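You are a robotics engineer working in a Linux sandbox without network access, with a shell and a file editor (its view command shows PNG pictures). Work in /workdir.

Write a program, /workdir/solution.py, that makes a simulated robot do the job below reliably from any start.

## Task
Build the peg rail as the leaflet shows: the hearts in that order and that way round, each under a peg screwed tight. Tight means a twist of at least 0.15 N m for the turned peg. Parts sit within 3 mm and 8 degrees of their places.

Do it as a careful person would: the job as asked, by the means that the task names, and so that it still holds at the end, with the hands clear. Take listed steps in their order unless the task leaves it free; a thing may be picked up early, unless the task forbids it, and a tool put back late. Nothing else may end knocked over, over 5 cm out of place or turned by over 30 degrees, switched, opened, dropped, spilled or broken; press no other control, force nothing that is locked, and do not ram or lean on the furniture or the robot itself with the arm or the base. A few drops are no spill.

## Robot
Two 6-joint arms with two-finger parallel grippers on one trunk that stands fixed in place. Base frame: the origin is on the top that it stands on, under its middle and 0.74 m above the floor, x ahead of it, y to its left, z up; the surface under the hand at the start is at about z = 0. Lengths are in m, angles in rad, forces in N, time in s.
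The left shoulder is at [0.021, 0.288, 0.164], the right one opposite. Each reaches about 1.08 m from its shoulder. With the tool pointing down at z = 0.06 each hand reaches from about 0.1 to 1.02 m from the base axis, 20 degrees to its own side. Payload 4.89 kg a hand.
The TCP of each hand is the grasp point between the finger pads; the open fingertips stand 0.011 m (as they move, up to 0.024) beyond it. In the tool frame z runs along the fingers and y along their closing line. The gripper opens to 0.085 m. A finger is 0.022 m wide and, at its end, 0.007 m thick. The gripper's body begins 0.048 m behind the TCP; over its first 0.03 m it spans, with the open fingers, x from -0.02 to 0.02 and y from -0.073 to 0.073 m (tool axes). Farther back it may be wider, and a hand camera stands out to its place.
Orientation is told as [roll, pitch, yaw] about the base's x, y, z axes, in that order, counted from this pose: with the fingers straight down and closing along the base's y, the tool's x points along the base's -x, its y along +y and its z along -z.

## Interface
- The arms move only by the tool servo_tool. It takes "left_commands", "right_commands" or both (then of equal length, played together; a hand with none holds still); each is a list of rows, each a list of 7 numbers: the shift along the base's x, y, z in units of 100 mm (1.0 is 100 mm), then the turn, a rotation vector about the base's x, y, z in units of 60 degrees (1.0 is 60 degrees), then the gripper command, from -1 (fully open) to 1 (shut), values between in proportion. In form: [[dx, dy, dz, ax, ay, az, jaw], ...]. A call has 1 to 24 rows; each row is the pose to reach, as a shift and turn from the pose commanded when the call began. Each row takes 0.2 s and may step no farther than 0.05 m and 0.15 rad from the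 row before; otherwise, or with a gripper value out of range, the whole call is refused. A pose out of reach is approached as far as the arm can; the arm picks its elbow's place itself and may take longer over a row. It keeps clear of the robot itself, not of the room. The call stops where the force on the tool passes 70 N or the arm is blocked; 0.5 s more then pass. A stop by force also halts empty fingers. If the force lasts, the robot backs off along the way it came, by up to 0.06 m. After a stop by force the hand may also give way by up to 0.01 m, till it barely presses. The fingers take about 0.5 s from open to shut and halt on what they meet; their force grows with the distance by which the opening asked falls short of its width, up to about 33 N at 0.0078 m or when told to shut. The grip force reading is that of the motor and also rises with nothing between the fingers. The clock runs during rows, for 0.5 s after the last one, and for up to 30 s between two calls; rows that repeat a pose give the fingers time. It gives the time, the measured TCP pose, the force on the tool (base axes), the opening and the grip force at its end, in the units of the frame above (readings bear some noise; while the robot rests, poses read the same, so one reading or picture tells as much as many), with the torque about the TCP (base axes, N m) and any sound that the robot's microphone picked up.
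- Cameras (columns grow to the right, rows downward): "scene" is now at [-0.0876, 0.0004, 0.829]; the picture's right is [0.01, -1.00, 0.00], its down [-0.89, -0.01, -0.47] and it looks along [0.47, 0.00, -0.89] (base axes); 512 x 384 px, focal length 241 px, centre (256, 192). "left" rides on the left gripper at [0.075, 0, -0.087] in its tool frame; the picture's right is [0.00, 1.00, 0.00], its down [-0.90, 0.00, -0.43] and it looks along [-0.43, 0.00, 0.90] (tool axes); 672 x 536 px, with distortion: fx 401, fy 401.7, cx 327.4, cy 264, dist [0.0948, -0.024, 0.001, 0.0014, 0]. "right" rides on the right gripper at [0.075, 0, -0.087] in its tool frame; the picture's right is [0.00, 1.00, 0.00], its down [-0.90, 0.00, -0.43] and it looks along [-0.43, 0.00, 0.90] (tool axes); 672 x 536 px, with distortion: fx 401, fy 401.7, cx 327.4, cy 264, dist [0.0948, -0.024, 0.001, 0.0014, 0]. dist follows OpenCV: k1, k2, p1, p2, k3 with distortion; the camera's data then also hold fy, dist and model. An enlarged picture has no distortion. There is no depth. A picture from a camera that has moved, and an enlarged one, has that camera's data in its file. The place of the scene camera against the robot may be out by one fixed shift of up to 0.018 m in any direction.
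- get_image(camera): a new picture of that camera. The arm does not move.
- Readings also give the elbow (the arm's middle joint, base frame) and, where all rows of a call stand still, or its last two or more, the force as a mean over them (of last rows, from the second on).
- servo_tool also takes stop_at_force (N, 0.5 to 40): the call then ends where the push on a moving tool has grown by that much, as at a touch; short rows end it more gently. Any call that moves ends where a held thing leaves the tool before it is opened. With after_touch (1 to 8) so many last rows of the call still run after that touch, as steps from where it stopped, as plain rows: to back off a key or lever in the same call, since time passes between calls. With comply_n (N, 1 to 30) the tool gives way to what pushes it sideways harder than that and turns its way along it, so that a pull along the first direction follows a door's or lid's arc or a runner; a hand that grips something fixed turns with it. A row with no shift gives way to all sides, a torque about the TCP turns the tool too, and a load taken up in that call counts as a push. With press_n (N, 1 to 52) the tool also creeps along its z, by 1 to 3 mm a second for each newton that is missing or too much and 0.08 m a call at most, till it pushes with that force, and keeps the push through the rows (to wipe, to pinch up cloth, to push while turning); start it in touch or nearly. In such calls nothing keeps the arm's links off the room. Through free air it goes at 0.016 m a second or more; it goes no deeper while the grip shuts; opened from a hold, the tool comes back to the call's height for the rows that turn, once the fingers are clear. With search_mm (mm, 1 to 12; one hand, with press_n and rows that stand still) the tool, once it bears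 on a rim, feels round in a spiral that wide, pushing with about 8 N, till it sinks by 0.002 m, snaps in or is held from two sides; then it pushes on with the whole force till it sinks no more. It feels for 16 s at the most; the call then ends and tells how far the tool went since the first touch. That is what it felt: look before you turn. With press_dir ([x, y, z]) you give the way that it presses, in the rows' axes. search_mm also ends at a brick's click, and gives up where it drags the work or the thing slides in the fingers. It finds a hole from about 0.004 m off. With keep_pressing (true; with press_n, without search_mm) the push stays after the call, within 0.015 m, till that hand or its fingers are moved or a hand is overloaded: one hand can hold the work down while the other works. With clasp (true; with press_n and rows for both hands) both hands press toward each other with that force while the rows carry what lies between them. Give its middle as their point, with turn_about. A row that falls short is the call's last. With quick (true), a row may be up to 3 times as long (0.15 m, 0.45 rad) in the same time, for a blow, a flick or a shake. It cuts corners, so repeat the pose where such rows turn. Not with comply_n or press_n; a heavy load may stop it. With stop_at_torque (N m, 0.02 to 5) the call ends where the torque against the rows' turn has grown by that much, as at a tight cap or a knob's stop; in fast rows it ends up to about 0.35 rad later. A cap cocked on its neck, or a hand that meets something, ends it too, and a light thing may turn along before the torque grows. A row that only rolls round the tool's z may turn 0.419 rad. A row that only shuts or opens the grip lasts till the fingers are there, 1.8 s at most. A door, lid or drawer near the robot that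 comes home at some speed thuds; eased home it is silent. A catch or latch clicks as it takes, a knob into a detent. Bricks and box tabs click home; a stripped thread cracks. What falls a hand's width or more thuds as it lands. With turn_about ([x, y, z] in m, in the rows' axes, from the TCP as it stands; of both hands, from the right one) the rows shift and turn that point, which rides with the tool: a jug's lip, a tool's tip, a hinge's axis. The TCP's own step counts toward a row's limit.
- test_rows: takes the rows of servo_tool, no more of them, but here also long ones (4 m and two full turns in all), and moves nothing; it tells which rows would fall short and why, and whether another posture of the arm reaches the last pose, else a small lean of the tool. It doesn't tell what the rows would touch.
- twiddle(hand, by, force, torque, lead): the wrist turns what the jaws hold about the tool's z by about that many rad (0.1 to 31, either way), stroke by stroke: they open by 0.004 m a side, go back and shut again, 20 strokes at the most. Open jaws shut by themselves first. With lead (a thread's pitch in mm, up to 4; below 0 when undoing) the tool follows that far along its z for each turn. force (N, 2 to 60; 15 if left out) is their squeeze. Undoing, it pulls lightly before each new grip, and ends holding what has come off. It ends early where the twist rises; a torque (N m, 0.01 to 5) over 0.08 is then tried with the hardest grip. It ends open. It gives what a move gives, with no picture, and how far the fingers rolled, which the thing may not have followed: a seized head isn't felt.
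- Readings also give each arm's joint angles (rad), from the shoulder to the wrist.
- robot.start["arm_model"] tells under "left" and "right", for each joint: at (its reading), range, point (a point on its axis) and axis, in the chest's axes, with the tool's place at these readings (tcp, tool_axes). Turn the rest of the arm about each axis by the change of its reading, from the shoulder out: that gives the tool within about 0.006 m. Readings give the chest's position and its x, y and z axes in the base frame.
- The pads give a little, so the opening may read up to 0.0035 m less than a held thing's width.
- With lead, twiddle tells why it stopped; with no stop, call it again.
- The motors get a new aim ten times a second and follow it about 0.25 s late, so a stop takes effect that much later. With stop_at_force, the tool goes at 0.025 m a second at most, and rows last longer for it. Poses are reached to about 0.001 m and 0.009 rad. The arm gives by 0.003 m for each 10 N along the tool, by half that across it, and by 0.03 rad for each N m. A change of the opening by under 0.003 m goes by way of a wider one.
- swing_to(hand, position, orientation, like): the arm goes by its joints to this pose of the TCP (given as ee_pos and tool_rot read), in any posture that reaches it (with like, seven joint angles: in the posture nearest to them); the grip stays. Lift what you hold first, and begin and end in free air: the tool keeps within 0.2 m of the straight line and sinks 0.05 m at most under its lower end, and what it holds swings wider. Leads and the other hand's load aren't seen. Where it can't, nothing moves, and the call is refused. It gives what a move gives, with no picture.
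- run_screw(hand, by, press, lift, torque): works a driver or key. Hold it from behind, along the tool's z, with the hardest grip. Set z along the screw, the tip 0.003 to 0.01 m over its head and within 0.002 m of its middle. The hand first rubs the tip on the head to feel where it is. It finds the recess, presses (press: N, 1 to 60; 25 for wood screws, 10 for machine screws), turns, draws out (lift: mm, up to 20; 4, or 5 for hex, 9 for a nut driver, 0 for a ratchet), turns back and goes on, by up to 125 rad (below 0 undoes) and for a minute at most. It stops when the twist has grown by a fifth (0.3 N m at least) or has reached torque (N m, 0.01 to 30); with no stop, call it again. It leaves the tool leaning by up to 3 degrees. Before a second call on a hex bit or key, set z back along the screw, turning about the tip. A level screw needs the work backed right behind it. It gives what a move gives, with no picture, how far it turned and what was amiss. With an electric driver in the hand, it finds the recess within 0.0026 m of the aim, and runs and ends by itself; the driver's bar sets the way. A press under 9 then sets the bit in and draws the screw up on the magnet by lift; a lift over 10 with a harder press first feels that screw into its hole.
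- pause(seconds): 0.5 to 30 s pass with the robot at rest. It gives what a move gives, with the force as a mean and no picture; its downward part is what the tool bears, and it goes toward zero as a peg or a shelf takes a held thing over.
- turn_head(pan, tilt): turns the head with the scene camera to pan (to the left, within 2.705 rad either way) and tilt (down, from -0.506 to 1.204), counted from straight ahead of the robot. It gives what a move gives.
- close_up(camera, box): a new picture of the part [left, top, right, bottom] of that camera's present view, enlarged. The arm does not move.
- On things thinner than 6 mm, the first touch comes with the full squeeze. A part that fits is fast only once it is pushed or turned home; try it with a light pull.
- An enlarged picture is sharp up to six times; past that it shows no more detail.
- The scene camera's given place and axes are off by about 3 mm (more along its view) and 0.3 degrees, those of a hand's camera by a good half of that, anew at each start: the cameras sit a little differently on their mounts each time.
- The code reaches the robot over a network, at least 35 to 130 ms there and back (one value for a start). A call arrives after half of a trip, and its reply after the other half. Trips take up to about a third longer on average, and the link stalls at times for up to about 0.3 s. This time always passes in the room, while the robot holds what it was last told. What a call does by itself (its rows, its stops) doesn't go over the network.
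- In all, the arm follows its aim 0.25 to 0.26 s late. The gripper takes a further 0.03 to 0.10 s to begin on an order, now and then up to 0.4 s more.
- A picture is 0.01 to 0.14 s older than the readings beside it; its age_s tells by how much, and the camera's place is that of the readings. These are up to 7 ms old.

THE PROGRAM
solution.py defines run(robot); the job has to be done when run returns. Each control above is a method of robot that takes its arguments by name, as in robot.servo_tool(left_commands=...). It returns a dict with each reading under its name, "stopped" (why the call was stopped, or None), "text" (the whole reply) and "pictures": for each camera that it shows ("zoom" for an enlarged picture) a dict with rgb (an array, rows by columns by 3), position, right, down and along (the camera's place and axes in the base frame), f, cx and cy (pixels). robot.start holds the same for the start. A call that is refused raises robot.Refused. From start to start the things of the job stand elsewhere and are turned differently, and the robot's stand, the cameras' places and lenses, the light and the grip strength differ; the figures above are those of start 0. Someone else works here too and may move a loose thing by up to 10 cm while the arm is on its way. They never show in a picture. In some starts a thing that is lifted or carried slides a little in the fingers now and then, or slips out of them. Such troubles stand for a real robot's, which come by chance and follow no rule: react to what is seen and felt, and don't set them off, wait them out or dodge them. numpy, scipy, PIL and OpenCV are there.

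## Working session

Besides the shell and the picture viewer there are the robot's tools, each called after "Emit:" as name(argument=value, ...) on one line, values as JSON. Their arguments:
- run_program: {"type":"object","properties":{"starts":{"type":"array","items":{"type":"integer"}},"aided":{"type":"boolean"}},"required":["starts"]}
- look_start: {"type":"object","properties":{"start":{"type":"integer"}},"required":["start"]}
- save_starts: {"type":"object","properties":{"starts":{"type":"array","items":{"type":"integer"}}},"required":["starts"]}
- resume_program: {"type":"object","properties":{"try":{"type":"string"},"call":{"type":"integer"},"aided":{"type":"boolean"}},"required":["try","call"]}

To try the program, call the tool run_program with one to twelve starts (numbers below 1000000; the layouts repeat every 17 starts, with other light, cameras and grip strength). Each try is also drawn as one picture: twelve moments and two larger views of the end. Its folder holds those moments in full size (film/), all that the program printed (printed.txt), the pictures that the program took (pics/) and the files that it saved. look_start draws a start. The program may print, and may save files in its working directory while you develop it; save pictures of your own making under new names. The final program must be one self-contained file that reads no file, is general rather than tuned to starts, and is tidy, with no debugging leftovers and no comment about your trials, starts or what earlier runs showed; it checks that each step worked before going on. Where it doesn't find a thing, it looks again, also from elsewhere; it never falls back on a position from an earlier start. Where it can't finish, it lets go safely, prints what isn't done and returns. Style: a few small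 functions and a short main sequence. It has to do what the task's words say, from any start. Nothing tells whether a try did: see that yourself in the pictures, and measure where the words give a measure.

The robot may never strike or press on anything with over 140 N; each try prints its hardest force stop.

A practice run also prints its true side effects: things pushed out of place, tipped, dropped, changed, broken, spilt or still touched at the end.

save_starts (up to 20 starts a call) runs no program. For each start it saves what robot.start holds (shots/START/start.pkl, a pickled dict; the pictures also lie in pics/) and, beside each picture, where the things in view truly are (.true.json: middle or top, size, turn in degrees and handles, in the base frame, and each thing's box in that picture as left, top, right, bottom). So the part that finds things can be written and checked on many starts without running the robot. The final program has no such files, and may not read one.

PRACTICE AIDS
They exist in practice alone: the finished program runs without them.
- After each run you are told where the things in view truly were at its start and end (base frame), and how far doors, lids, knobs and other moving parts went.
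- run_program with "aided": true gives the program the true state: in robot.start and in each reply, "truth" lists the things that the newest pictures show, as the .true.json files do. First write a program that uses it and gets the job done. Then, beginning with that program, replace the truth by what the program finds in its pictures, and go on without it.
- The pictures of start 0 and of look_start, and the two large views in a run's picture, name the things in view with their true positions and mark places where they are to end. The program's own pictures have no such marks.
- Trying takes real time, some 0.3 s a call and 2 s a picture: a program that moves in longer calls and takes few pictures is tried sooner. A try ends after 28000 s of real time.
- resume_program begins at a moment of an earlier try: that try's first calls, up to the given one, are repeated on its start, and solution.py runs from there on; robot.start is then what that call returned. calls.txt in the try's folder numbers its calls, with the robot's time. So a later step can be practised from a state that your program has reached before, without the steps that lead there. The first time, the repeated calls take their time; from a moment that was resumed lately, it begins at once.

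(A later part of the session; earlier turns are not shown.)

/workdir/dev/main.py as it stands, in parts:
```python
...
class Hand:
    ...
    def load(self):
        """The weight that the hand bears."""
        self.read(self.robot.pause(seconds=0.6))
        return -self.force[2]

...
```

```bash
cd /workdir/dev; sed -n 420,942p main.py
```

```text
    in_a_row = np.ptp(xs) < 0.003 and np.ptp(np.diff(ys)) < 0.003
    return list(zip(colours, yaws)) if in_a_row and max(misfits) < 0.7 else None


# Moving

def path(start, end, count):
    """So many poses that ease from one set of coordinates to another."""
    shares = np.linspace(0, 1, count + 1)[1:, None]
    return [pose(c[:3], *c[3:]) for c in start + (end - start) * shares ** 2 * (3 - 2 * shares)]


class Hand:
    def __init__(self, robot, side):
        self.robot, self.side, self.sign = robot, side, 1 if side == "left" else -1
        self.easy_yaw, self.white, self.jaw, self.grasp = -0.6 * self.sign, 1.0, -1.0, None
        self.read(robot.start)
        self.mount = inv(self.frame) @ camera_pose(robot.start["pictures"][side])

    def read(self, reply):
        """Takes the readings of a reply and returns why its call was stopped, if it was."""
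        self.measured = np.r_[reply[self.side + "_ee_pos"], reply[self.side + "_tool_rot"]]
        self.frame, self.width = pose(self.measured[:3], *self.measured[3:]), reply[self.side + "_grip_width"]
        joints = reply[self.side + "_joint angles"]
        wound = self.sign * (joints[-1] - joints[0])
        self.measured[5] += 2 * np.pi * np.round((wound - self.measured[5]) / (2 * np.pi))
        self.aim, self.force = self.measured, reply.get(self.side + "_mean force", reply[self.side + "_ft_force"])
        return reply.get("stopped")

    def winding(self, frame):
        """How far the wrist is turned from the middle of its range at this pose."""
        return (coordinates(frame)[5] - self.easy_yaw + np.pi) % (2 * np.pi) - np.pi

    def coordinates(self, frame):
        return np.r_[coordinates(frame)[:5], self.easy_yaw + self.winding(frame)]

    def rows(self, frames, start):
        rows, turn = [], np.zeros(3)
        for frame in frames:
            short = Rotation.from_matrix((frame @ inv(start))[:3, :3]).as_rotvec(degrees=True)
            turn = min(short, short - 360 * unit(short), key=lambda way: np.linalg.norm(way - turn))
            rows.append(np.r_[(frame - start)[:3, 3] * 10, turn / 60, self.jaw].tolist())
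        return {self.side + "_commands": rows}

    def follow(self, frames, **options):
        """Runs through the poses and returns why it stopped early, if it did."""
        start = pose(self.aim[:3], *self.aim[3:])
        for first in range(0, len(frames), 22):
            leg = frames[first:first + 22]
            stopped = self.read(self.robot.servo_tool(**self.rows(leg, start), **options))
            if stopped:
                return stopped
            start = leg[-1]
        return None

    def move(self, target, step=0.045, **options):
        """Goes straight to the pose and returns why it stopped early, if it did."""
        end = self.coordinates(target)
        count = 1.5 * max(np.linalg.norm((end - self.aim)[:3]) / step, np.abs(end - self.aim)[3:].sum() / 0.135)
        stopped = self.follow(path(self.aim, end, int(count) + 2) + [target], **options)
        if not stopped and apart(self.frame, target) > 0.008:
            self.aim = end
            raise Trouble(f"the {self.side} hand fell short")
        if not stopped:
            self.aim = end + 0.3 * (self.measured - end)  # rows count from the commanded pose, which readings scatter about
        return stopped

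    def go(self, target, **options):
        stopped = self.move(target, **options)
        if stopped:
            raise Trouble(f"the {self.side} hand was stopped: {stopped}")

    def press(self, frames, **options):
        """Runs through the poses while pushing down lightly, then eases off."""
        self.follow(frames, press_n=PRESS_FORCE, press_dir=[0, 0, -1], **options)
        self.load()
        self.aim = self.measured - np.r_[self.force * ARM_GIVE, 0, 0, 0]
        self.go(self.frame)

    def load(self):
        """The weight that the hand bears."""
        self.read(self.robot.pause(seconds=0.6))
        return -self.force[2]

    def reaches(self, rail, targets):
        """Whether the hand gets to these poses one after the other, with its wrist staying about over the board."""
        corners = [self.aim] + [self.coordinates(target) for target in targets]
        frames = [frame for start, end in zip(corners, corners[1:]) for frame in path(start, end, 4)]
        x, y, _ = carry(inv(rail), [carry(frame, (0, 0, 0.24)) for frame in frames]).T
        if x.max() > 0.22 or abs(y).max() > 0.48:
            return False
        return "fall short" not in self.robot.test_rows(**self.rows(frames, self.frame))["text"]

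    def open_to(self, width):
        self.jaw, aim = float(np.clip(1 - 2 * width / 0.085, -1, 1)), self.aim
        if not self.follow([pose(aim[:3], *aim[3:])]):
            self.aim = aim

    def holds(self):
        return self.grasp is not None and self.width > 0.012

    def look(self, box=None):
        if box is None:
            picture = self.robot.get_image(camera=self.side)["pictures"][self.side]
        else:
            picture = self.robot.close_up(camera=self.side, box=box)["pictures"]["zoom"]
        return View(picture, self.frame @ self.mount, self.white)

    def rise(self, z):
        if self.frame[2, 3] < z - 0.005:
            self.go(at_height(self.frame, z))

    def park(self, rail):
        spot = above(rail, 0.2, self.sign * 0.38, 0.48)
        if apart(self.frame, spot) > 0.01:
            self.rise(0.2)
            self.go(spot)


def above(rail, x, y, z, **turn):
    """A hand's pose at height z over the place x, y of the rail's frame."""
    return at_height(rail, z) @ pose((x, y, 0), **turn)


# Choosing a grasp

def fingertip(width):
    """How far the fingertips stand beyond the TCP at this opening."""
    return np.interp(width, (0.02, 0.04, 0.05, 0.06, 0.07, 0.085), (0.024, 0.0225, 0.021, 0.0188, 0.0162, 0.0107))


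def opening(width):
    return width + (0.018 if width < 0.03 else 0.011)


def hand_boxes(width):
    """The room that a hand needs to grip this width, as lower and upper corners in x, |y| and z of its frame."""
    tip, half = fingertip(width), opening(width) / 2
    boxes = np.array([(-0.011, width / 2, -tip, 0.011, half + 0.007),            # pads
                      (-0.011, width / 2, 0.006 - tip, 0.011, half + 0.0137),    # fingers
                      (-0.02, 0, 0.04 - tip, 0.02, half + 0.027),                # knuckles
                      (-0.035, 0, 0.04, 0.035, 0.075),                           # body
                      (-0.095, 0, 0.07, 0.052, 0.05),                            # camera
                      (-0.17, 0, 0.24, 0.17, 0.17)])                             # wrist
    return boxes[:, :3], np.c_[boxes[:, 3:], np.ones(len(boxes))]


def clearance(frame, width, rail, obstacles):
    """The least gap between the obstacle points and a hand that comes along its fingers to this pose."""
    lower, upper = hand_boxes(width)
    corners = carry(frame, np.vstack([grid((a[0], b[0]), (-b[1], -a[1], a[1], b[1]), a[2:]) for a, b in zip(lower, upper)]))
    if (corners[:, 2] < ground(rail, corners) + 0.5 * MM).any():
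        return 0
    local = carry(inv(frame), obstacles)[:, None]
    local[..., 1] = np.abs(local[..., 1])
    return np.linalg.norm(np.maximum(np.maximum(lower - local, local - upper), 0), axis=-1).min()


def points_of(part):
    return carry(part.frame, shape_of(part.name)[0][1:-1, ::2].reshape(-1, 3))


def obstacle_points(rail, parts, floor):
    """Points on the parts, the rail, its studs, the jig and the leaflet, as far as they stand above the floor."""
    rims = [loft(rectangle(a / MM, b / MM, 3), [(0, 1)])[0] + (x, 0, top - RAIL_Z) for x, a, b, top in SLABS]
    studs = grid((-0.004, 0.004), np.add.outer(STUDS, (-0.004, 0.004)).ravel(), (STUD_HEIGHT,))
    leaflet = carry(PAGE, grid(np.arange(0, 0.3, 0.008), np.arange(-0.215, 0.22, 0.01)))
    points = np.vstack([carry(rail, np.vstack([*rims, studs, leaflet]))] + [points_of(part) for part in parts])
    return points[points[:, 2] > floor + 0.003]


def grips(name):
    """Ways to hold a part, as (its pose in the hand's frame, the width gripped, how awkward that is)."""
    if name == "peg":
        holds = [((0, 0, 0.0433), yaw, PEG_WIDTH, 0) for yaw in range(0, 180, 30)]
    else:
        holds = [((0, 0.0087, 0.005), 90, 0.0516, 0), ((0, -0.0006, 0.005), 0, 0.0438, 0.6),
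                 ((0.0047, 0.0035, 0.005), -44, 0.0443, 0), ((-0.0047, 0.0035, 0.005), 44, 0.0443, 0)]
    leans = (0, 15, -15, 30, -30) + ((45, -45, 60, -60) if name == "peg" else ())
    for (point, yaw, width, cost), flip, lean in product(holds, (0, 180), np.radians(leans)):
        hand = pose(point, 0, lean, np.radians(yaw + flip)) @ up(fingertip(width) - 0.011 * np.cos(lean) ** 2)
        lowest = carry(hand, grid((-0.011, 0.011), (0,), (-fingertip(width),)))[:, 2].min()
        yield inv(up(max(0, 0.0018 - lowest)) @ hand), width, cost + 3 * abs(lean)


def carrying_height(name):
    return 0.175 if name == "peg" else 0.13


def way_in(frame):
    """A hand's poses on its way to a grasp: clear of everything, and close enough for a last look."""
    return frame @ up(0.17), frame @ up(0.07)


# The job

class Job:
    def __init__(self, robot):
        self.robot, self.hands = robot, [Hand(robot, "left"), Hand(robot, "right")]
        self.rail, self.loose, self.built = pose((0.32, 0, RAIL_Z)), [], []
        self.attempt, self.chance = 1, np.random.default_rng(0)

    def obstacles(self, floor, but=None):
        return obstacle_points(self.rail, self.built + [part for part in self.loose if part is not but], floor)

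    def park(self):
        for hand in sorted(self.hands, key=lambda hand: hand.frame[2, 3]):
            hand.park(self.rail)


def find_rail(job):
    for hand in job.hands:
        hand.rise(0.45)
    picture = job.robot.get_image(camera="scene")["pictures"]["scene"]
    hint = rough_rail(View(picture, camera_pose(picture)))
    if hint is not None:
        job.rail = hint
    job.park()


def calibrate(job, hand):
    """Finds the rail, and on it the white balance and the true mount of this hand's camera."""
    for x, y in product((0, 0.08, -0.06), (0, 0.12, -0.12)):
        hand.go(above(job.rail, x, y, 0.32))
        views = [hand.look()]
        rail = rough_rail(views[0])
        if rail is not None:
            break
    else:
        raise Trouble("the rail was not found")
    paint = carry(rail, grid((-0.025, 0.025), np.linspace(-0.15, 0.15, 30)))
    hand.white = np.median(views[0].sample(views[0].rgb, paint[None])[0], axis=0)
    for yaw in (-1.7, 0, 1.7):
        hand.go(above(rail, 0, 0, 0.15, yaw=yaw))
        views.append(hand.look())
    rail = fit(views, [PLANK], rail, LEVEL + MOUNT, 16)
    job.rail = fit(views, rail_shape(), rail, LEVEL + MOUNT, 6)
    if agreement(views[2], rail_shape()[1:], job.rail) < 0.25:
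        raise Trouble("the studs were not found")
    hand.mount = inv(hand.frame) @ views[-1].frame
    hand.park(job.rail)


def read_leaflet(job):
    """The hearts' colours and poses on the rail, in the order of the leaflet's steps."""
    for y, hand in product((-0.15, 0, 0.15), job.hands):
        page = job.rail @ PAGE @ pose((0.07, y, 0))
        hand.go(above(job.rail, 0.08, y / 3, 0.28, pitch=-0.45))
        u, v = np.clip(hand.look().project(page[:3, 3]), (135, 108), (537, 428)).astype(int).tolist()
        hearts = read_top_view(hand.look([u - 135, v - 108, u + 135, v + 108]), page)
        hand.park(job.rail)
        if hearts:
            return [Part(colour, pose((0, stud, 0), yaw=yaw)) for (colour, yaw), stud in zip(hearts, STUDS)]
    raise Trouble("the leaflet could not be read")


def survey(job, name):
    """The loose parts of this name. Looks from more places until all parts of the kit are accounted for."""
    known = list(job.built)
    for x, y in ((0.015, 0.18), (0.06, 0.08), (-0.07, 0.1), (0.015, 0.36)):
        views = []
        for hand in job.hands:
            spot = above(job.rail, x, hand.sign * y, 0.35)
            if hand.reaches(job.rail, [spot]):
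                hand.go(spot)
                views.append(hand.look())
                hand.park(job.rail)
                known = merged(known, find_hearts(views[-1], job.rail) + find_pegs(views[-1], job.rail))
        while views and counts(known)[1] < len(STUDS):
            known = merged(known, find_pegs(views.pop(), job.rail, lying=True))
        if min(counts(known)) >= len(STUDS):
            break
    job.loose = known[len(job.built):]
    parts = [part for part in job.loose if part.name == name]
    if not parts:
        raise Trouble(f"the {name} part was not found")
    return parts


def rated_grasps(job, part, goal):
    """The grasps on the part that are clear of other things, at the goal too, each with how awkward it is."""
    obstacles = job.obstacles(points_of(part)[:, 2].min(), but=part)
    built = obstacle_points(job.rail, job.built, RAIL_Z)
    for held, width, cost in grips(part.name):
        frames = [place @ inv(held) for place in (part.frame, goal) if place is not None]
        if tilt(frames[0]) < 1.1:
            gap = min(clearance(frame, width, job.rail, points) for frame, points in zip(frames, (obstacles, built)))
            cost += 300 * max(0, 0.007 - gap) + 0.3 * job.attempt * job.chance.random()
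            for hand in job.hands:
                winding = np.abs([hand.winding(frame) for frame in frames])
                if gap > 0.0015 and winding.max() < 2.75:
                    yield cost + 0.05 * winding.sum() + 3 * abs(frames[0][1, 3] - hand.sign * 0.1), Grasp(hand, part, held, width)


def choose_grasp(job, parts, goal=None):
    """The least awkward grasp on one of the parts that is in reach, or None."""
    options = [option for part in parts for option in rated_grasps(job, part, goal)]
    for _, grasp in sorted(options, key=lambda option: option[0]):
        frame, height = grasp.part.frame @ inv(grasp.held), carrying_height(grasp.part.name)
        way = [way_in(frame)[0], frame @ up(-0.008), at_height(frame, height)]
        if goal is not None:
            way += [at_height(goal @ inv(grasp.held), height), goal @ inv(grasp.held)]
        if grasp.hand.reaches(job.rail, way):
            return grasp
    return None


def pick_up(job, grasp):
    """Takes a last look at the part from close by, grips it and lifts it."""
    hand, part = grasp.hand, grasp.part
    hand.open_to(opening(grasp.width))
    for frame in way_in(part.frame @ inv(grasp.held)):
        hand.go(frame)
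    view = hand.look()
    seen = settle(view, part.name, scan(view, shape_of(part.name), part.frame)[1])
    if not seen or apart(seen.frame, part.frame) > 0.015:
        raise Trouble(f"the {part.name} part is no longer where it was")
    frame = seen.frame @ inv(grasp.held)
    hand.go(frame @ up(0.055))
    hand.go(frame, stop_at_force=TOUCH_FORCE)
    hand.open_to(0)
    if abs(hand.width - grasp.width) > 0.004:
        hand.open_to(opening(grasp.width))
        raise Trouble(f"the fingers did not close on the {part.name} part")
    hand.grasp = grasp._replace(held=inv(hand.frame) @ seen.frame)
    job.loose = [other for other in job.loose if other is not part]
    hand.rise(carrying_height(part.name))


def see_held(hand, view):
    """Measures how the part sits between the fingers now."""
    name, held = hand.grasp.part.name, hand.grasp.held
    view.frame = hand.mount
    pads = up(-0.015)
    slid = [up(drop) @ pads @ pose(pitch=pitch) @ inv(pads) @ held
            for drop in (-0.004, 0, 0.004) for pitch in np.radians(range(-40, 41, 10))]
    fits = [fit([view], shape_of(name), guess, IN_HAND) for guess in [held] + ranked(view, shape_of(name), slid)[:3]]
    held = max(fits, key=lambda frame: agreement(view, shape_of(name), frame))
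    if not shows(view, name, held):
        raise Trouble(f"the {name} part does not show between the fingers")
    hand.grasp = hand.grasp._replace(held=held)
    return held


def line_up(job, hand, place, height):
    """Brings the held part to this height over its place on the rail."""
    name, held = hand.grasp.part.name, hand.grasp.held
    if name == "peg" and tilt(held) > 0.15 or tilt(held) > 0.7:
        raise Trouble(f"the {name} part sits askew between the fingers")
    hand.go(at_height(job.rail @ place, height) @ inv(held))


def lower_onto_stud(job, hand, place):
    """Lines the held part up with its stud by sight, and lowers it till it touches."""
    name = hand.grasp.part.name
    line_up(job, hand, place, carrying_height(name) + hand.grasp.held[2, 3])
    view = hand.look()
    job.rail = fit([view], rail_shape(*counts(job.built)), job.rail, LEVEL)
    see_held(hand, view)
    line_up(job, hand, place, RAIL_Z + STUD_HEIGHT + 0.005)
    see_held(hand, hand.look())
    line_up(job, hand, place, RAIL_Z + STUD_HEIGHT + 0.005)
    hand.move(job.rail @ place @ up(-0.003) @ inv(hand.grasp.held), step=0.003, stop_at_force=TOUCH_FORCE)
    if not hand.holds():
        raise Trouble(f"the {name} part left the fingers")


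def over_rail(hand):
    """How far the held part's underside is above the rail."""
    return (hand.frame @ hand.grasp.held)[2, 3] - RAIL_Z


def let_go(hand):
    hand.open_to(opening(hand.grasp.width))
    hand.grasp = None


def free_spot(job, hand):
    """The hand's pose that stands the held part on a roomy spot of the board nearby."""
    (_, part, held, width), obstacles = hand.grasp, job.obstacles(BOARD_Z)
    spots = carry(job.rail, grid((-0.08, 0.09, 0.12), np.arange(-0.24, 0.25, 0.02), (BOARD_Z - RAIL_Z,)))
    room = np.linalg.norm(spots[:, None, :2] - obstacles[:, :2], axis=-1).min(1)
    costs = np.linalg.norm(spots - hand.frame[:3, 3], axis=1) + 2 * abs(spots[:, 1]) - 30 * np.minimum(room, 0.05)
    for spot, yaw in product(spots[costs.argsort()[:20]], np.radians((0, 45, -45, 90, -90, 135, -135))):
        frame = pose(spot, yaw=yaw - coordinates(inv(held))[5]) @ inv(held)
        way = [at_height(frame, carrying_height(part.name)), frame, way_in(frame)[0]]
        if clearance(frame, width, job.rail, obstacles) > 0.008 and hand.reaches(job.rail, way):
            return frame
    raise Trouble("there is no free spot on the board")


def set_down(job, hand):
    height = carrying_height(hand.grasp.part.name)
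    hand.rise(height)
    see_held(hand, hand.look())
    frame = free_spot(job, hand)
    hand.go(at_height(frame, height))
    hand.go(up(0.02) @ frame)
    hand.move(up(-0.01) @ frame, step=0.003, stop_at_force=TOUCH_FORCE)
    let_go(hand)
    hand.go(way_in(frame)[0])


def check_seated(job, hand, part):
    """Looks at a part that has been let go of, and counts it as built if it is in its place."""
    goal = job.rail @ part.frame
    hand.rise(carrying_height(part.name))
    seen = settle(hand.look(), part.name, goal)
    if not seen or apart(seen.frame, goal) > 0.003:
        raise Trouble(f"the {part.name} part does not sit in its place")
    job.built.append(seen)


def fetch(job, parts, goal=None):
    """Picks up one of the parts. If that can't be done as things lie, picks up what is to be moved first."""
    grasp = choose_grasp(job, parts, goal)
    if grasp:
        pick_up(job, grasp)
        return grasp.hand
    for other in sorted(job.loose, key=lambda other: apart(other.frame, parts[0].frame)):
        grasp = apart(other.frame, parts[0].frame) < 0.12 and choose_grasp(job, [other])
        if grasp:
            pick_up(job, grasp)
            raise Trouble(f"the {other.name} part has to be moved first")
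    raise Trouble(f"no grasp on the {parts[0].name} part is clear and in reach")


def set_heart(job, heart):
    hand = fetch(job, survey(job, heart.name), job.rail @ heart.frame)
    lower_onto_stud(job, hand, heart.frame)
    for options in ({}, {"search_mm": 3}):
        if over_rail(hand) > 0.002:
            hand.press([hand.frame] * 8, **options)
    if over_rail(hand) > 0.004:
        raise Trouble(f"the {heart.name} heart did not go down on its stud")
    let_go(hand)
    check_seated(job, hand, heart)


def start_thread(job, hand, stud):
    """Sets the held peg on the stud and turns it without letting go, until it withstands a light pull."""
    weight = hand.load()
    lower_onto_stud(job, hand, stud @ pose(yaw=hand.easy_yaw + 2.3 - coordinates(inv(hand.grasp.held))[5]))
    if abs(over_rail(hand) - STUD_HEIGHT) > 0.004:
        raise Trouble("the peg did not meet its stud")
    peg = hand.frame @ hand.grasp.held
    hand.press([peg @ pose(yaw=-turn) @ inv(hand.grasp.held) for turn in np.linspace(0, 4.6, 36)[1:]])
    turned = hand.frame
    hand.go(up(0.003) @ turned)
    if hand.load() < weight + 0.8:
        raise Trouble("the peg's thread did not take")
    hand.go(turned)
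    let_go(hand)


def tighten(job, hand, stud):
    hand.open_to(opening(PEG_WIDTH))
    frame = at_height(job.rail @ stud, RAIL_Z + STUD_HEIGHT + 0.053)
    if apart(hand.frame, frame) > 0.03:
        hand.go(way_in(frame)[1])
    hand.go(frame, stop_at_force=2 * TOUCH_FORCE)
    for _ in range(4):
        stopped = hand.read(job.robot.twiddle(hand=hand.side, by=31, force=20, torque=TIGHT_TORQUE, lead=THREAD_PITCH))
        if stopped:
            break
    hand.open_to(opening(PEG_WIDTH))
    if not stopped or "torque" not in stopped:
        raise Trouble(f"the peg did not come tight: {stopped}")


def screw_peg(job, peg):
    pegs, goal = survey(job, "peg"), job.rail @ peg.frame
    if any(apart(other.frame, goal) < 0.012 and tilt(other.frame) < 0.2 for other in pegs):
        hand = max(job.hands, key=lambda hand: hand.sign * goal[1, 3])
    else:
        hand = fetch(job, pegs)
        start_thread(job, hand, peg.frame)
    tighten(job, hand, peg.frame)
    check_seated(job, hand, peg)


def clear_hands(job):
    """Sets down whatever is held, if need be right below, and takes the hands out of the way."""
    for hand in job.hands:
        if hand.holds():
            try:
                set_down(job, hand)
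            except Trouble as trouble:
                print(trouble)
        if hand.holds():
            hand.move(at_height(hand.frame, 0.02), stop_at_force=TOUCH_FORCE)
        if hand.grasp:
            let_go(hand)
    job.park()


def persist(job, step, *arguments):
    """Runs a step until it works, clearing the hands after each go."""
    for job.attempt in range(1, ATTEMPTS + 1):
        try:
            return step(job, *arguments)
        except Trouble as trouble:
            if job.attempt == ATTEMPTS:
                raise
            print(f"Trying again, as {trouble}.")
        finally:
            clear_hands(job)


def run(robot):
    job = Job(robot)
    try:
        find_rail(job)
        for hand in job.hands:
            persist(job, calibrate, hand)
        for heart in persist(job, read_leaflet):
            persist(job, set_heart, heart)
        for y in STUDS:
            persist(job, screw_peg, Part("peg", pose((0, y, HEART_HEIGHT))))
        print("The peg rail is built.")
    except Trouble as trouble:
        hearts, pegs = counts(job.built)
        print(f"Stopped, as {trouble}. Not done: {len(STUDS) - hearts} of the hearts, {len(STUDS) - pegs} of the pegs.")
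```

```bash
cd /workdir/dev; for f in arm.py tail.py xdrop.py build.sh ed.py f.sh drops.py t_id.py dbg.py; do echo "=== $f"; cat $f; done
```

```text
=== arm.py
from dbg import *
from scipy.optimize import least_squares
st=pickle.load(open('/workdir/shots/7/start.pkl','rb'))
def fk(side,q):
    m=st['arm_model'][side]
    T=np.eye(4); pts=[]
    for p,ax,at,a in zip(m['point'],m['axis'],m['at'],q):
        p=np.array(p); pts.append(carry(T,p))
        R=np.eye(4); R[:3,:3]=Rotation.from_rotvec(np.array(ax)*(a-at)).as_matrix(); R[:3,3]=p-R[:3,:3]@p
        T=T@R
    return T,np.array(pts)+st['chest position']
def ik(side,frame):
    m=st['arm_model'][side]; q0=np.array(m['at'])
    h0=pose(st[side+'_ee_pos'],*st[side+'_tool_rot']); c=pose(st['chest position'])
    def res(q):
        h=c@fk(side,q)[0]@inv(c)@h0
        return np.r_[h[:3,3]-frame[:3,3],0.2*Rotation.from_matrix(h[:3,:3]@frame[:3,:3].T).as_rotvec(),q[2]]
    r=least_squares(res,q0); return r.x,fk(side,r.x)[1],np.linalg.norm(r.fun)
if __name__=='__main__':
    print({k:st['arm_model']['left'][k] for k in ('at','point')})
    for p in [(0.274,-0.184,0.24),(0.325,-0.045,0.35),(0.24,0.035,0.35),(0.51,-0.245,0.48),(0.31,0.0225,0.175),(0.31,0.135,0.32),(0.25,0.015,0.32),(0.325,-0.225,0.35),(0.25,-0.175,0.045),(0.25,-0.175,0.13)]:
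        q,P,e=ik('right',pose(p)); print(p,q,'elbow',P[3]*1e3,round(e,4))
    for s in range(17):
        t=pickle.load(open(f'/workdir/shots/{s}/start.pkl','rb'))
        tr=json.load(open(glob.glob(f'/workdir/shots/{s}/pics/*scene*.true.json')[0]))
        tr=tr if isinstance(tr,list) else tr.get('things',tr)
        r=[x for x in tr if 'white rail' in str(x)][0]
        print(s,np.array(t['chest position']),t['arm_model']['right']['point'][0],r.get('middle'),np.array(t['right_elbow']),np.array(t['left_elbow']), t['head pan, tilt'])
=== tail.py


# ---- development logging ----
import time as _time, pickle as _pickle, traceback as _tb
np.set_printoptions(precision=2, suppress=True, linewidth=200)
_LOG = open("log.txt", "w")
_S = {"t": 0, "pic": 0, "tests": 0, "truth": None}
_REC = []
def _log(*a):
    print(f"[{_S['t']:6.1f}]", *a, file=_LOG, flush=True)
def _c(frame):
    c = coordinates(frame); return np.r_[c[:3] * 1e3, np.degrees(c[3:])]
class _Spy:
    def __init__(s, robot):
        s._r, s.start, s.Refused, s.n = robot, robot.start, robot.Refused, 0
    def __getattr__(s, name):
        def call(**k):
            r = getattr(s._r, name)(**k); s.n += 1
            _S["t"] = r.get("t", _S["t"])
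            if name == "test_rows":
                _S["tests"] += 1
                if "fall short" in r["text"] and _S["tests"] % 10 == 1: _log("test", r["text"][:160].replace("\n", " "))
            elif name in ("get_image", "close_up"):
                _S["pic"] += 1; _S["truth"] = r.get("truth"); _log(f"#{s.n} picture", k); _S["picn"] = s.n
            else:
                side = _S["side"] = k.get("hand") or ("left" if "left_commands" in k else "right" if "right_commands" in k else _S["side"])
                rows = k.get(side + "_commands")
                _log(f"#{s.n}", name, side, len(rows) if rows else "", {a: b for a, b in k.items() if "commands" not in a and a != "hand"} or "",
                     np.array(r[side + "_ee_pos"]) * 1e3, np.degrees(r[side + "_tool_rot"]), "F", r.get(side + "_mean force", r[side + "_ft_force"]), "w", r[side + "_grip_width"],
                     (r["stopped"] or "")[:90].replace("the force on the tool changed by as much as was asked","TOUCH"), [f"{a}={r[a]}" for a in r if "sound" in a or "roll" in a or "hear" in a] or "")
            return r
        return call
def _wrap(name, show=None):
    f = globals()[name]
    def g(*a, **k):
        t = _time.process_time()
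        if show is None: _log(">>", name)
        try:
            r = f(*a, **k)
        except Trouble as e:
            _log("!!", name, e); raise
        if show: _log("==", name, *show(r, *a, **k), f"({_time.process_time() - t:.1f}s)")
        return r
    globals()[name] = g
for _n in ("calibrate", "set_heart", "screw_peg", "set_down", "start_thread", "tighten", "pick_up"):
    if _n in globals(): _wrap(_n)
_wrap("read_leaflet", lambda r, job: [[(p.name, int(_c(p.frame)[5])) for p in r]] + [_c(h.mount) for h in job.hands] + [_c(job.rail)])
_wrap("survey", lambda r, job, name: [f"\n      {p.name} {_c(p.frame)}" for p in job.loose])
_wrap("choose_grasp", lambda r, *a: ["NONE"] if r is None else [r.hand.side, r.part.name, r.width, "at", _c(r.part.frame @ inv(r.held)), "held", _c(r.held), "tests", _S["tests"]])
_wrap("lower_onto_stud", lambda r, job, hand, *a: [round(over_rail(hand) * 1e3, 2), "rail", _c(job.rail)])
_look = Hand.look
_VIEWS = {}
def _look2(hand, box=None):
    v = _look(hand, box); _VIEWS[_S["picn"]] = dict(frame=v.frame, white=hand.white, hand=hand.frame, mount=hand.mount, t=_S["t"], side=hand.side, truth=_S["truth"]); return v
Hand.look = _look2
_see_held = see_held
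def see_held(hand, view):
    before = hand.grasp.held
    _REC.append(dict(pic=_S["picn"], hand=hand.frame, mount=hand.mount, white=hand.white, name=hand.grasp.part.name, before=before))
    r = _see_held(hand, view); _REC[-1]["after"] = r
    _log("== held", _c(r), "change", _c(r)[:3] - _c(before)[:3], _c(r @ inv(before))[3:], "agree", round(agreement(view, shape_of(hand.grasp.part.name), r), 2))
    return r
_settle = settle
def settle(view, name, guess):
    r = _settle(view, name, guess)
    if view.frame[2, 3] < 0.32 and r:
        _log("== seen", name, _c(r.frame), "change", _c(r.frame)[:3] - _c(guess)[:3], "agree", round(agreement(view, shape_of(name), r.frame), 2))
    return r
_run = run
def run(robot):
    try:
        _run(_Spy(robot))
    except Exception:
        print(_tb.format_exc()[-1500:])
    finally:
        _pickle.dump(_REC, open("rec.pkl", "wb")); _pickle.dump(_VIEWS, open("views.pkl", "wb"))
        print("t", _S["t"], "pictures", _S["pic"], "tests", _S["tests"], "cpu", round(_time.process_time()))
=== xdrop.py

# ---- practice only: lets each part fall once on its way, and skips the long tightening ----
_RNG = np.random.default_rng()
_ARM = {"on": False}
_follow = Hand.follow
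def _follow2(hand, frames, **options):
    if _ARM["on"] and hand.holds() and not options and len(frames) > 3 and _RNG.random() < _ARM["p"]:
        _ARM["on"] = False
        k = int(_RNG.integers(1, len(frames)))
        frames = frames[:min(k + 3, 22)]
        rows = hand.rows(frames, pose(hand.aim[:3], *hand.aim[3:]))
        for row in rows[hand.side + "_commands"][min(k, len(frames) - 2) - 1:]:
            row[6] = -1.0
        hand.read(hand.robot.servo_tool(**rows))
        _log("!! DROP", hand.grasp.part.name, _c(hand.frame))
        hand.jaw = -1.0; hand.grasp = None
        hand.robot.pause(seconds=2)
        return "dropped"
    if _ARM["on"] and hand.holds() and len(frames) > 3:
        _ARM["p"] += 0.45
    return _follow(hand, frames, **options)
Hand.follow = _follow2
def tighten(job, hand, stud):
    pass
_check = check_seated
def check_seated(job, hand, part):
    _check(job, hand, part._replace(frame=part.frame @ up(0.007)) if part.name == "peg" else part)
def _run(robot):
    job = Job(robot)
    find_rail(job)
    for hand in job.hands:
        persist(job, calibrate, hand)
    import io, contextlib
    out = []
    for name, y in list(zip(("red", "teal", "yellow", "purple"), STUDS)) + [("peg", y) for y in STUDS]:
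        _ARM.update(on=True, p=0.25)
        try:
            with contextlib.redirect_stdout(io.StringIO()):
                if name == "peg":
                    persist(job, screw_peg, Part("peg", pose((0, y, HEART_HEIGHT))))
                else:
                    persist(job, set_heart, Part(name, pose((0, y, 0), yaw=-np.pi / 2)))
            out.append(f"{name}:{job.attempt}")
        except Trouble as e:
            out.append(f"{name}:FAIL@{_S['t']:.0f} {e}")
            if name != "peg": job.built.append(Part(name, job.rail @ pose((0, y, 0), yaw=-np.pi / 2)))
            else: break
    print(out)
ATTEMPTS = 5
=== build.sh
cat /workdir/dev/main.py /workdir/dev/tail.py $@ > /workdir/solution.py
=== ed.py
s=open('/workdir/dev/main.py').read()
def rep(a,b,n=1):
    global s
    assert s.count(a)==n,(a,s.count(a))
    s=s.replace(a,b)
def between(a,b,new):
    global s
    i=s.index(a); j=s.index(b,i); s=s[:i]+new+s[j:]
def save(): open('/workdir/dev/main.py','w').write(s)
=== f.sh
#!/bin/bash
# usage: f.sh run [from_t] [to_t]
grep -v "^      " /workdir/runs/$1/log.txt | grep -v " picture {" | grep -E "==|!!|>>|stop_at_force|press_n|twiddle|pause" | grep -v -E "== survey|>> pick_up" | sed 's/servo_tool //; s/stopped in row/row/; s/ (left hand)//; s/ (right hand)//; s/; the.*//; s/stop_at_force/saf/; s/  */ /g' | cut -c1-200 | awk -F'[][]' -v a=${2:-0} -v b=${3:-99999} '$2+0>=a && $2+0<=b'
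=== drops.py
from dbg import *
import re
def views_of(run): return pickle.load(open(f'/workdir/runs/{run}/views.pkl','rb'))
def parts_truth(t): return [x for x in (t or []) if 'heart' in x['name'] or x['name']=='turned peg']
def nm(x): return 'peg' if x['name']=='turned peg' else x['name'].split()[0]
def rail_of(run):
    for l in open(f'/workdir/runs/{run}/log.txt'):
        m=re.search(r'rail \[([-\d. ]+)\]',l)
        if m: c=np.array(m[1].split(),float); return pose(c[:3]/1e3,*np.radians(c[3:]))
    s=int(run.split('start')[1])%17
    for v in views_of(run).values():
        for x in v['truth'] or []:
            if x['name']=='white rail': return pose((*x['centre'][:2],RAIL_Z))
def odd(x):
    if nm(x)=='peg': return x['tilt']>3 
    return min(x['tilt'],180-x['tilt'])>2 or abs(x['centre'][2]-0.026)>0.002
def cases(prefix):
    out=[]
    for d in sorted(glob.glob(f'/workdir/runs/{prefix}*')):
        run=d.split('/')[-1]; V=views_of(run); rail=rail_of(run); seen=[]
        for n in sorted(V):
            if V[n]['hand'][2,3]<0.34: continue
            for x in parts_truth(V[n]['truth']):
                c=np.array(x['centre']); l=carry(inv(rail),c)
                if nm(x)!='peg' and abs(l[0])<0.002 and abs(c[2]-0.042)<0.002 and np.abs(np.array(STUDS)-l[1]).min()<0.002: continue
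                if odd(x):
                    for s in seen:
                        if s['name']==nm(x) and np.linalg.norm(s['c']-c)<0.002: s['views'].append(n); break
                    else: seen.append(dict(run=run,name=nm(x),c=c,x=x,views=[n],rail=rail))
        out+=seen
    return out
if __name__=='__main__':
    CS=cases(sys.argv[1]); ims=[];lab=[]
    for i,s in enumerate(CS):
        best=None
        for n in s['views'][:4]:
            v=view(s['run'],n); p=v.project(s['c']); d=np.linalg.norm(p-(336,200))
            if best is None or d<best[0]: best=(d,v,p,n)
        d,v,p,n=best; u,w=np.clip(p,(50,50),(622,486)).astype(int)
        ims.append(crop(v,box=(u-50,w-50,u+50,w+50),s=2)); lab.append(f"{i} t{s['x']['tilt']}")
        print(i,s['run'][-2:],s['name'],(carry(inv(s['rail']),s['c'])[:2]*1e3).round(),s['c'][2],s['x']['tilt'],n,end=' | ')
    sheet(ims,cols=7,labels=lab)
=== t_id.py
from drops import *
import time, multiprocessing as mp
def err(p,T):
    c=carry(p.frame,(0,0,0.027 if p.name=='peg' else 0.005))
    T=[x for x in T if nm(x)==p.name]
    if not T: return 999,0,None
    x=min(T,key=lambda x:np.linalg.norm(c-x['centre'])); t=np.degrees(tilt(p.frame))
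    dt=t-x['tilt'] if p.name=='peg' else min(t,180-t)-min(x['tilt'],180-x['tilt'])
    return np.linalg.norm(c-x['centre'])*1e3,dt,x
def job(a):
    i,s,n=a; v=view(s['run'],n); T=parts_truth(views_of(s['run'])[n]['truth']); t=time.process_time()
    if s['name']=='peg':
        F=find_pegs(v,s['rail'],[],False); how='quick'
        if not any(np.linalg.norm(middle(p)-s['c'])<0.03 for p in F): F=find_pegs(v,s['rail'],F,True); how='thorough'
    else: F=[p for p in find_hearts(v,s['rail'],[s['name']]) if p]; how=''
    o=f"{i} {s['name']} t{s['x']['tilt']} #{n} px{v.project(s['c']).astype(int)} {how}:"
    hit=False
    for p in F:
        e,dt,x=err(p,T); me=np.linalg.norm(middle(p)-s['c'])<0.03; hit|=me
        if me or e>4: o+=f" [{'*' if me else ''}e{e:.1f} dt{dt:.0f} a{agreement(v,shape_of(p.name),p.frame):.2f}]"
    return o+('' if hit else ' MISSED')+f" {time.process_time()-t:.0f}s"
if __name__=='__main__':
    CS=cases(sys.argv[1])
    with mp.Pool(2) as P:
        for o in P.imap(job,[(i,s,n) for i,s in enumerate(CS) for n in s['views'][:2]]): print(o)
=== dbg.py
import json, pickle, glob, sys
from PIL import Image
from ds import sheet
from main import *
np.set_printoptions(precision=2,suppress=True,linewidth=200)
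def pic(run,n):
    d=glob.glob(f'/workdir/runs/{run}*')[0]
    ns=[int(l.split('#')[1].split()[0]) for l in open(d+'/log.txt') if ' picture {' in l]
    p=[p for p in sorted(glob.glob(d+'/pics/*.png'),key=lambda p:int(p.split('/')[-1].split('_')[0])) if '/000_' not in p][ns.index(n)]
    d=json.load(open(p[:-4]+'.json')); d['rgb']=np.array(Image.open(p).convert('RGB')); return d
def rec(run): return pickle.load(open(glob.glob(f'/workdir/runs/{run}*/rec.pkl')[0],'rb'))
def draw(view,shape,frame,img,s=1,o=(0,0),col=(255,0,255)):
    P,T=visible_edges(shape,carry(np.linalg.inv(frame),view.frame[:3,3]))
    a=(view.project(carry(frame,P-T/2))+.5-o)*s-.5; b=(view.project(carry(frame,P+T/2))+.5-o)*s-.5
    for p,q in zip(a,b): cv2.line(img,tuple((p*16).astype(int).tolist()),tuple((q*16).astype(int).tolist()),col,1,cv2.LINE_AA,4)
def C(f): c=coordinates(f); return np.r_[c[:3]*1e3,np.degrees(c[3:])]
def heldview(run,r):
    return View(pic(run,r['pic']),r['mount'],r['white'])
def view(run,n):
    m=pickle.load(open(glob.glob(f'/workdir/runs/{run}*/views.pkl')[0],'rb'))[n]; return View(pic(run,n),m['frame'],m['white'])
def crop(v,shapes=(),box=(187,170,467,450),s=2):
    im=cv2.resize(v.rgb[box[1]:box[3],box[0]:box[2]],None,fx=s,fy=s,interpolation=cv2.INTER_CUBIC)
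    im=np.clip(im*(240/np.percentile(im,99)),0,255).astype(np.uint8)
    for sh,fr in shapes: draw(v,sh,fr,im,s,box[:2],(0,255,0))
    return im
if __name__=='__main__':
    ims=[];lab=[]
    for r in rec(sys.argv[1])[int(sys.argv[2]):int(sys.argv[3])]:
        v=heldview(sys.argv[1],r); ims.append(crop(v,[(shape_of(r['name']),r.get('after',r['before']))])); lab.append(r['pic'])
    sheet(ims,cols=3,labels=lab)
```

```bash
cd /workdir/dev; python3 - <<'E'
import pickle, numpy as np
st=pickle.load(open('/workdir/shots/7/start.pkl','rb'))
print([k for k in st if k!='pictures'])
for s in ('left','right'):
    m=st['arm_model'][s]
    for k in m: print(s,k,np.round(np.array(m[k]),3).tolist())
print(st['chest position'],st['chest axes'],st['right_elbow'],st['right_ee_pos'])
E
ls /workdir/runs | tail -30; ls /workdir/runs/016_start17
```

```text
['stopped', 'text', 't', 'left_ee_pos', 'left_tool_rot', 'left_ft_force', 'left_wrist_torque', 'left_grip_width', 'left_gripper_force', 'left_joint angles', 'left_elbow', 'right_ee_pos', 'right_tool_rot', 'right_ft_force', 'right_wrist_torque', 'right_grip_width', 'right_gripper_force', 'right_joint angles', 'right_elbow', 'chest position', 'chest axes', 'head pan, tilt', 'arm_model']
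left at [-0.212, -0.091, 0.0, 1.676, 1.585, 1.571, -0.212]
left range [[-2.967, 2.967], [-1.658, 1.955], [0.0, 0.0], [0.035, 2.862], [-1.152, 4.765], [-2.967, 2.967], [-3.054, 3.054]]
left point [[0.06, 0.42, 0.0], [0.089, 0.285, 0.0], [0.089, 0.285, 0.0], [0.024, 0.405, 0.423], [0.407, 0.487, 0.418], [0.433, 0.363, 0.418], [0.531, 0.384, 0.318]]
left axis [[0.0, 0.0, -1.0], [-0.21, 0.978, 0.0], [0.0, 0.0, 0.0], [-0.21, 0.978, 0.0], [0.21, -0.978, 0.0], [0.978, 0.21, 0.0], [0.0, 0.0, 1.0]]
009_start12
009_start14
009_start16
009_start2
009_start3
009_start4
009_start6
009_start7
009_start8
010_start10
011_start0
012_start0
013_start0
013_start3
014_start3
015_start3
016_start17
016_start18
016_start19
016_start20
016_start21
016_start22
017_start23
017_start24
017_start25
017_start26
017_start27
017_start28
017_start29
017_start30
calls.txt
film
film.png
log.txt
pics
printed.txt
rec.pkl
solution.py
views.pklTraceback (most recent call last):
    return bound(*args, **kwds)
numpy._core._exceptions._UFuncOutputCastingError: Cannot cast ufunc 'multiply' output from dtype('float64') to dtype('bool') with casting rule 'same_kind'

During handling of the above exception, another exception occurred:

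Traceback (most recent call last):
  File "<stdin>", line 6, in <module>
numpy._core._exceptions._UFuncOutputCastingError: Cannot cast ufunc 'multiply' output from dtype('float64') to dtype('bool') with casting rule 'same_kind'
```

View /workdir/start0/pics/000_scene.png

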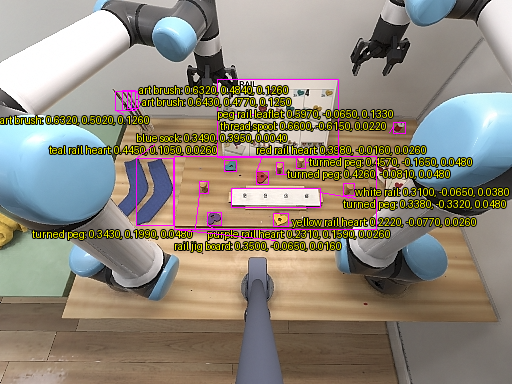

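```bash
cd /workdir/dev; python3 - <<'E'
import pickle, numpy as np
st=pickle.load(open('/workdir/shots/7/start.pkl','rb'))
for s in ('left','right'):
    m=st['arm_model'][s]
    for k in m:
        print(s,k,m[k])
print(st['chest position'],st['chest axes'],st['right_elbow'],st['right_ee_pos'], st['right_tool_rot'])
E
python3 arm.py | head -12
```

```text
left at [-0.21153, -0.09146, 0.0, 1.67604, 1.58458, 1.5708, -0.21153]
left range [[-2.96706, 2.96706], [-1.65806, 1.95477], [0.0, 0.0], [0.03491, 2.86234], [-1.15192, 4.76475], [-2.96706, 2.96706], [-3.05433, 3.05433]]
left point [[0.06, 0.42, 0.0], [0.089, 0.2851, 0.0], [0.089, 0.2851, 0.0], [0.0235, 0.405, 0.4233], [0.4067, 0.4873, 0.4179], [0.4334, 0.3631, 0.4179], [0.5312, 0.3841, 0.3179]]
left axis [[0.0, 0.0, -1.0], [-0.21, 0.9777, 0.0], [0.0, 0.0, 0.0], [-0.21, 0.9777, 0.0], [0.21, -0.9777, 0.0], [0.9777, 0.21, 0.0], [0.0, 0.0001, 1.0]]
left slides [False, False, False, False, False, False, False]
left tcp [0.5312, 0.3841, 0.1758]
left tool_axes [[-1.0, 0.0, 0.0], [0.0, 1.0, -0.0001], [0.0, -0.0001, -1.0]]
right at [0.27192, 0.10716, 0.0, 1.49487, 1.60204, 1.5708, 0.27192]
right range [[-2.96706, 2.96706], [-1.65806, 1.95477], [0.0, 0.0], [0.03491, 2.86234], [-1.15192, 4.76475], [-2.96706, 2.96706], [-3.05433, 3.05433]]
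right point [[0.06, -0.42, 0.0], [0.0229, -0.2871, 0.0], [0.0229, -0.2871, 0.0], [0.1019, -0.4011, 0.4226], [0.4793, -0.2959, 0.4104], [0.4452, -0.1735, 0.4104], [0.5415, -0.1467, 0.3104]]
right axis [[0.0, 0.0, 1.0], [-0.2685, 0.9633, 0.0], [0.0, 0.0, 0.0], [-0.2685, 0.9633, 0.0], [0.2685, -0.9633, 0.0], [-0.9633, -0.2685, 0.0], [0.0, 0.0, -1.0]]
right slides [False, False, False, False, False, False, False]
right tcp [0.5415, -0.1467, 0.1683]
right tool_axes [[-1.0, 0.0, 0.0], [0.0, 1.0, 0.0], [0.0, 0.0, -1.0]]
[0.0001, 0.0, 0.164] [[1.0, 0.0, 0.0], [0.0, 1.0, 0.0], [0.0, 0.0, 1.0]] [0.1014, -0.3978, 0.5852] [0.5415, -0.1466, 0.3322] [0.0, 0.0, 0.0]
{'at': [-0.21153, -0.09146, 0.0, 1.67604, 1.58458, 1.5708, -0.21153], 'point': [[0.06, 0.42, 0.0], [0.089, 0.2851, 0.0], [0.089, 0.2851, 0.0], [0.0235, 0.405, 0.4233], [0.4067, 0.4873, 0.4179], [0.4334, 0.3631, 0.4179], [0.5312, 0.3841, 0.3179]]}
(0.274, -0.184, 0.24) [ 0.4  -0.49  0.    2.2   1.72  1.57  0.4 ] elbow [-125.69 -490.97  539.74] 0.0
(0.325, -0.045, 0.35) [ 0.66 -0.12  0.    1.68  1.55  1.57  0.66] elbow [  14.12 -446.84  585.76] 0.0
(0.24, 0.035, 0.35) [ 0.92 -0.05  0.    1.61  1.56  1.57  0.92] elbow [  41.54 -432.77  588.5 ] 0.0
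(0.51, -0.245, 0.48) [ 0.09 -0.01  0.    1.24  1.22  1.57  0.09] elbow [  54.69 -413.5   589.01] 0.0
(0.31, 0.0225, 0.175) [0.79 0.09 0.   1.93 2.02 1.57 0.79] elbow [  81.29 -388.76  587.41] 0.0
(0.31, 0.135, 0.32) [0.93 0.24 0.   1.37 1.61 1.57 0.93] elbow [ 115.88 -334.33  576.61] 0.0
(0.25, 0.015, 0.32) [ 0.87 -0.08 -0.    1.72  1.64  1.57  0.87] elbow [  31.73 -442.99  587.53] 0.0
(0.325, -0.225, 0.35) [ 0.21 -0.46  0.    1.91  1.45  1.57  0.21] elbow [-125.71 -453.39  544.91] 0.0
(0.25, -0.175, 0.045) [ 0.46 -0.19 -0.    2.61  2.42  1.57  0.46] elbow [ -13.9  -449.25  581.59] 0.0
(0.25, -0.175, 0.13) [ 0.46 -0.4   0.    2.46  2.06  1.57  0.46] elbow [ -92.67 -488.67  554.73] 0.0
0 [-0.   -0.    0.16] [0.06, -0.42, 0.0] None [ 0.09 -0.42  0.59] [0.11 0.39 0.58] [0.005, 1.087]Traceback (most recent call last):
  File "/workdir/dev/arm.py", line 27, in <module>
    r=[x for x in tr if 'white rail' in str(x)][0]
      ~~~~~~~~~~~~~~~~~~~~~~~~~~~~~~~~~~~~~~~~~^^^
IndexError: list index out of range
```

```bash
cd /workdir; grep -n "fell short" runs/017_*/log.txt | cut -c1-140 | head -12; n=$(grep -n "fell short" runs/017_start29/log.txt | head -1 | cut -d: -f1); sed -n "$((n-8)),$((n+12))p" runs/017_start29/log.txt | cut -c1-220
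```

```text
runs/017_start29/log.txt:93:[ 143.9] !! pick_up the left hand fell short
runs/017_start29/log.txt:94:[ 143.9] !! set_heart the left hand fell short
runs/017_start29/log.txt:98:[ 149.5] !! survey the left hand fell short
runs/017_start29/log.txt:99:[ 149.5] !! set_heart the left hand fell short
runs/017_start29/log.txt:103:[ 155.9] !! survey the left hand fell short
runs/017_start29/log.txt:104:[ 155.9] !! set_heart the left hand fell short
runs/017_start29/log.txt:108:[ 162.3] !! survey the left hand fell short
runs/017_start29/log.txt:109:[ 162.3] !! set_heart the left hand fell short
runs/017_start29/log.txt:113:[ 168.7] !! survey the left hand fell short
runs/017_start29/log.txt:114:[ 168.7] !! screw_peg the left hand fell short
[ 130.6] >> pick_up
[ 134.3] #61 servo_tool left 1  [512.2 413.  478.9] [ 0.    0.23 -0.4 ] F [-0.2, -0.09, -0.18] w 0.0633  
[ 138.1] #62 servo_tool left 16  [313.8 163.9 228.6] [  0.17   0.17 -20.57] F [0.0, -0.1, 0.1] w 0.0633  
[ 139.8] #63 servo_tool left 6  [311.4 161.3 129.3] [  0.    -0.17 -20.97] F [-0.3, -0.5, 0.1] w 0.0633  
[ 139.8] #64 picture {'camera': 'left'}
[ 139.8] == seen red [ 305.54  162.56   46.4    25.65  -24.45 -117.54] change [-1.86 -2.13  9.4 ] agree 0.91
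[ 143.2] #65 servo_tool left 13  [298.  199.7 114.2] [-25.32 -22.17 -16.62] F [-0.5, -1.0, -0.6] w 0.0633  
[ 143.9] #66 servo_tool left 4 {'stop_at_force': 5} [298.  199.7 114.2] [-25.32 -22.17 -16.62] F [1.1, 0.7, 0.2] w 0.0633  
[ 143.9] !! pick_up the left hand fell short
[ 143.9] !! set_heart the left hand fell short
[ 145.9] #67 servo_tool left 7  [286.4 227.2 245.9] [-24.12 -21.31 -16.73] F [0.0, 0.2, 0.0] w 0.0633  
[ 145.9] >> set_heart
[ 149.5] #69 servo_tool left 15  [314.9 242.6 394.6] [ 1.09  1.09 -0.11] F [-0.5, 0.2, -1.0] w 0.0633  
[ 149.5] !! survey the left hand fell short
[ 149.5] !! set_heart the left hand fell short
[ 152.7] #70 servo_tool left 13  [501.8 441.7 526.6] [ 0.97  1.09 -0.11] F [0.0, 0.3, 0.7] w 0.0633  
[ 152.7] >> set_heart
[ 155.9] #72 servo_tool left 13  [315.1 241.3 396.1] [ 1.09  0.97 -0.11] F [0.1, 0.2, -0.3] w 0.0633  
[ 155.9] !! survey the left hand fell short
[ 155.9] !! set_heart the left hand fell short
[ 159.1] #73 servo_tool left 13  [501.3 441.1 526.3] [ 1.03  1.15 -0.11] F [-0.3, 0.3, 0.2] w 0.0633  
```

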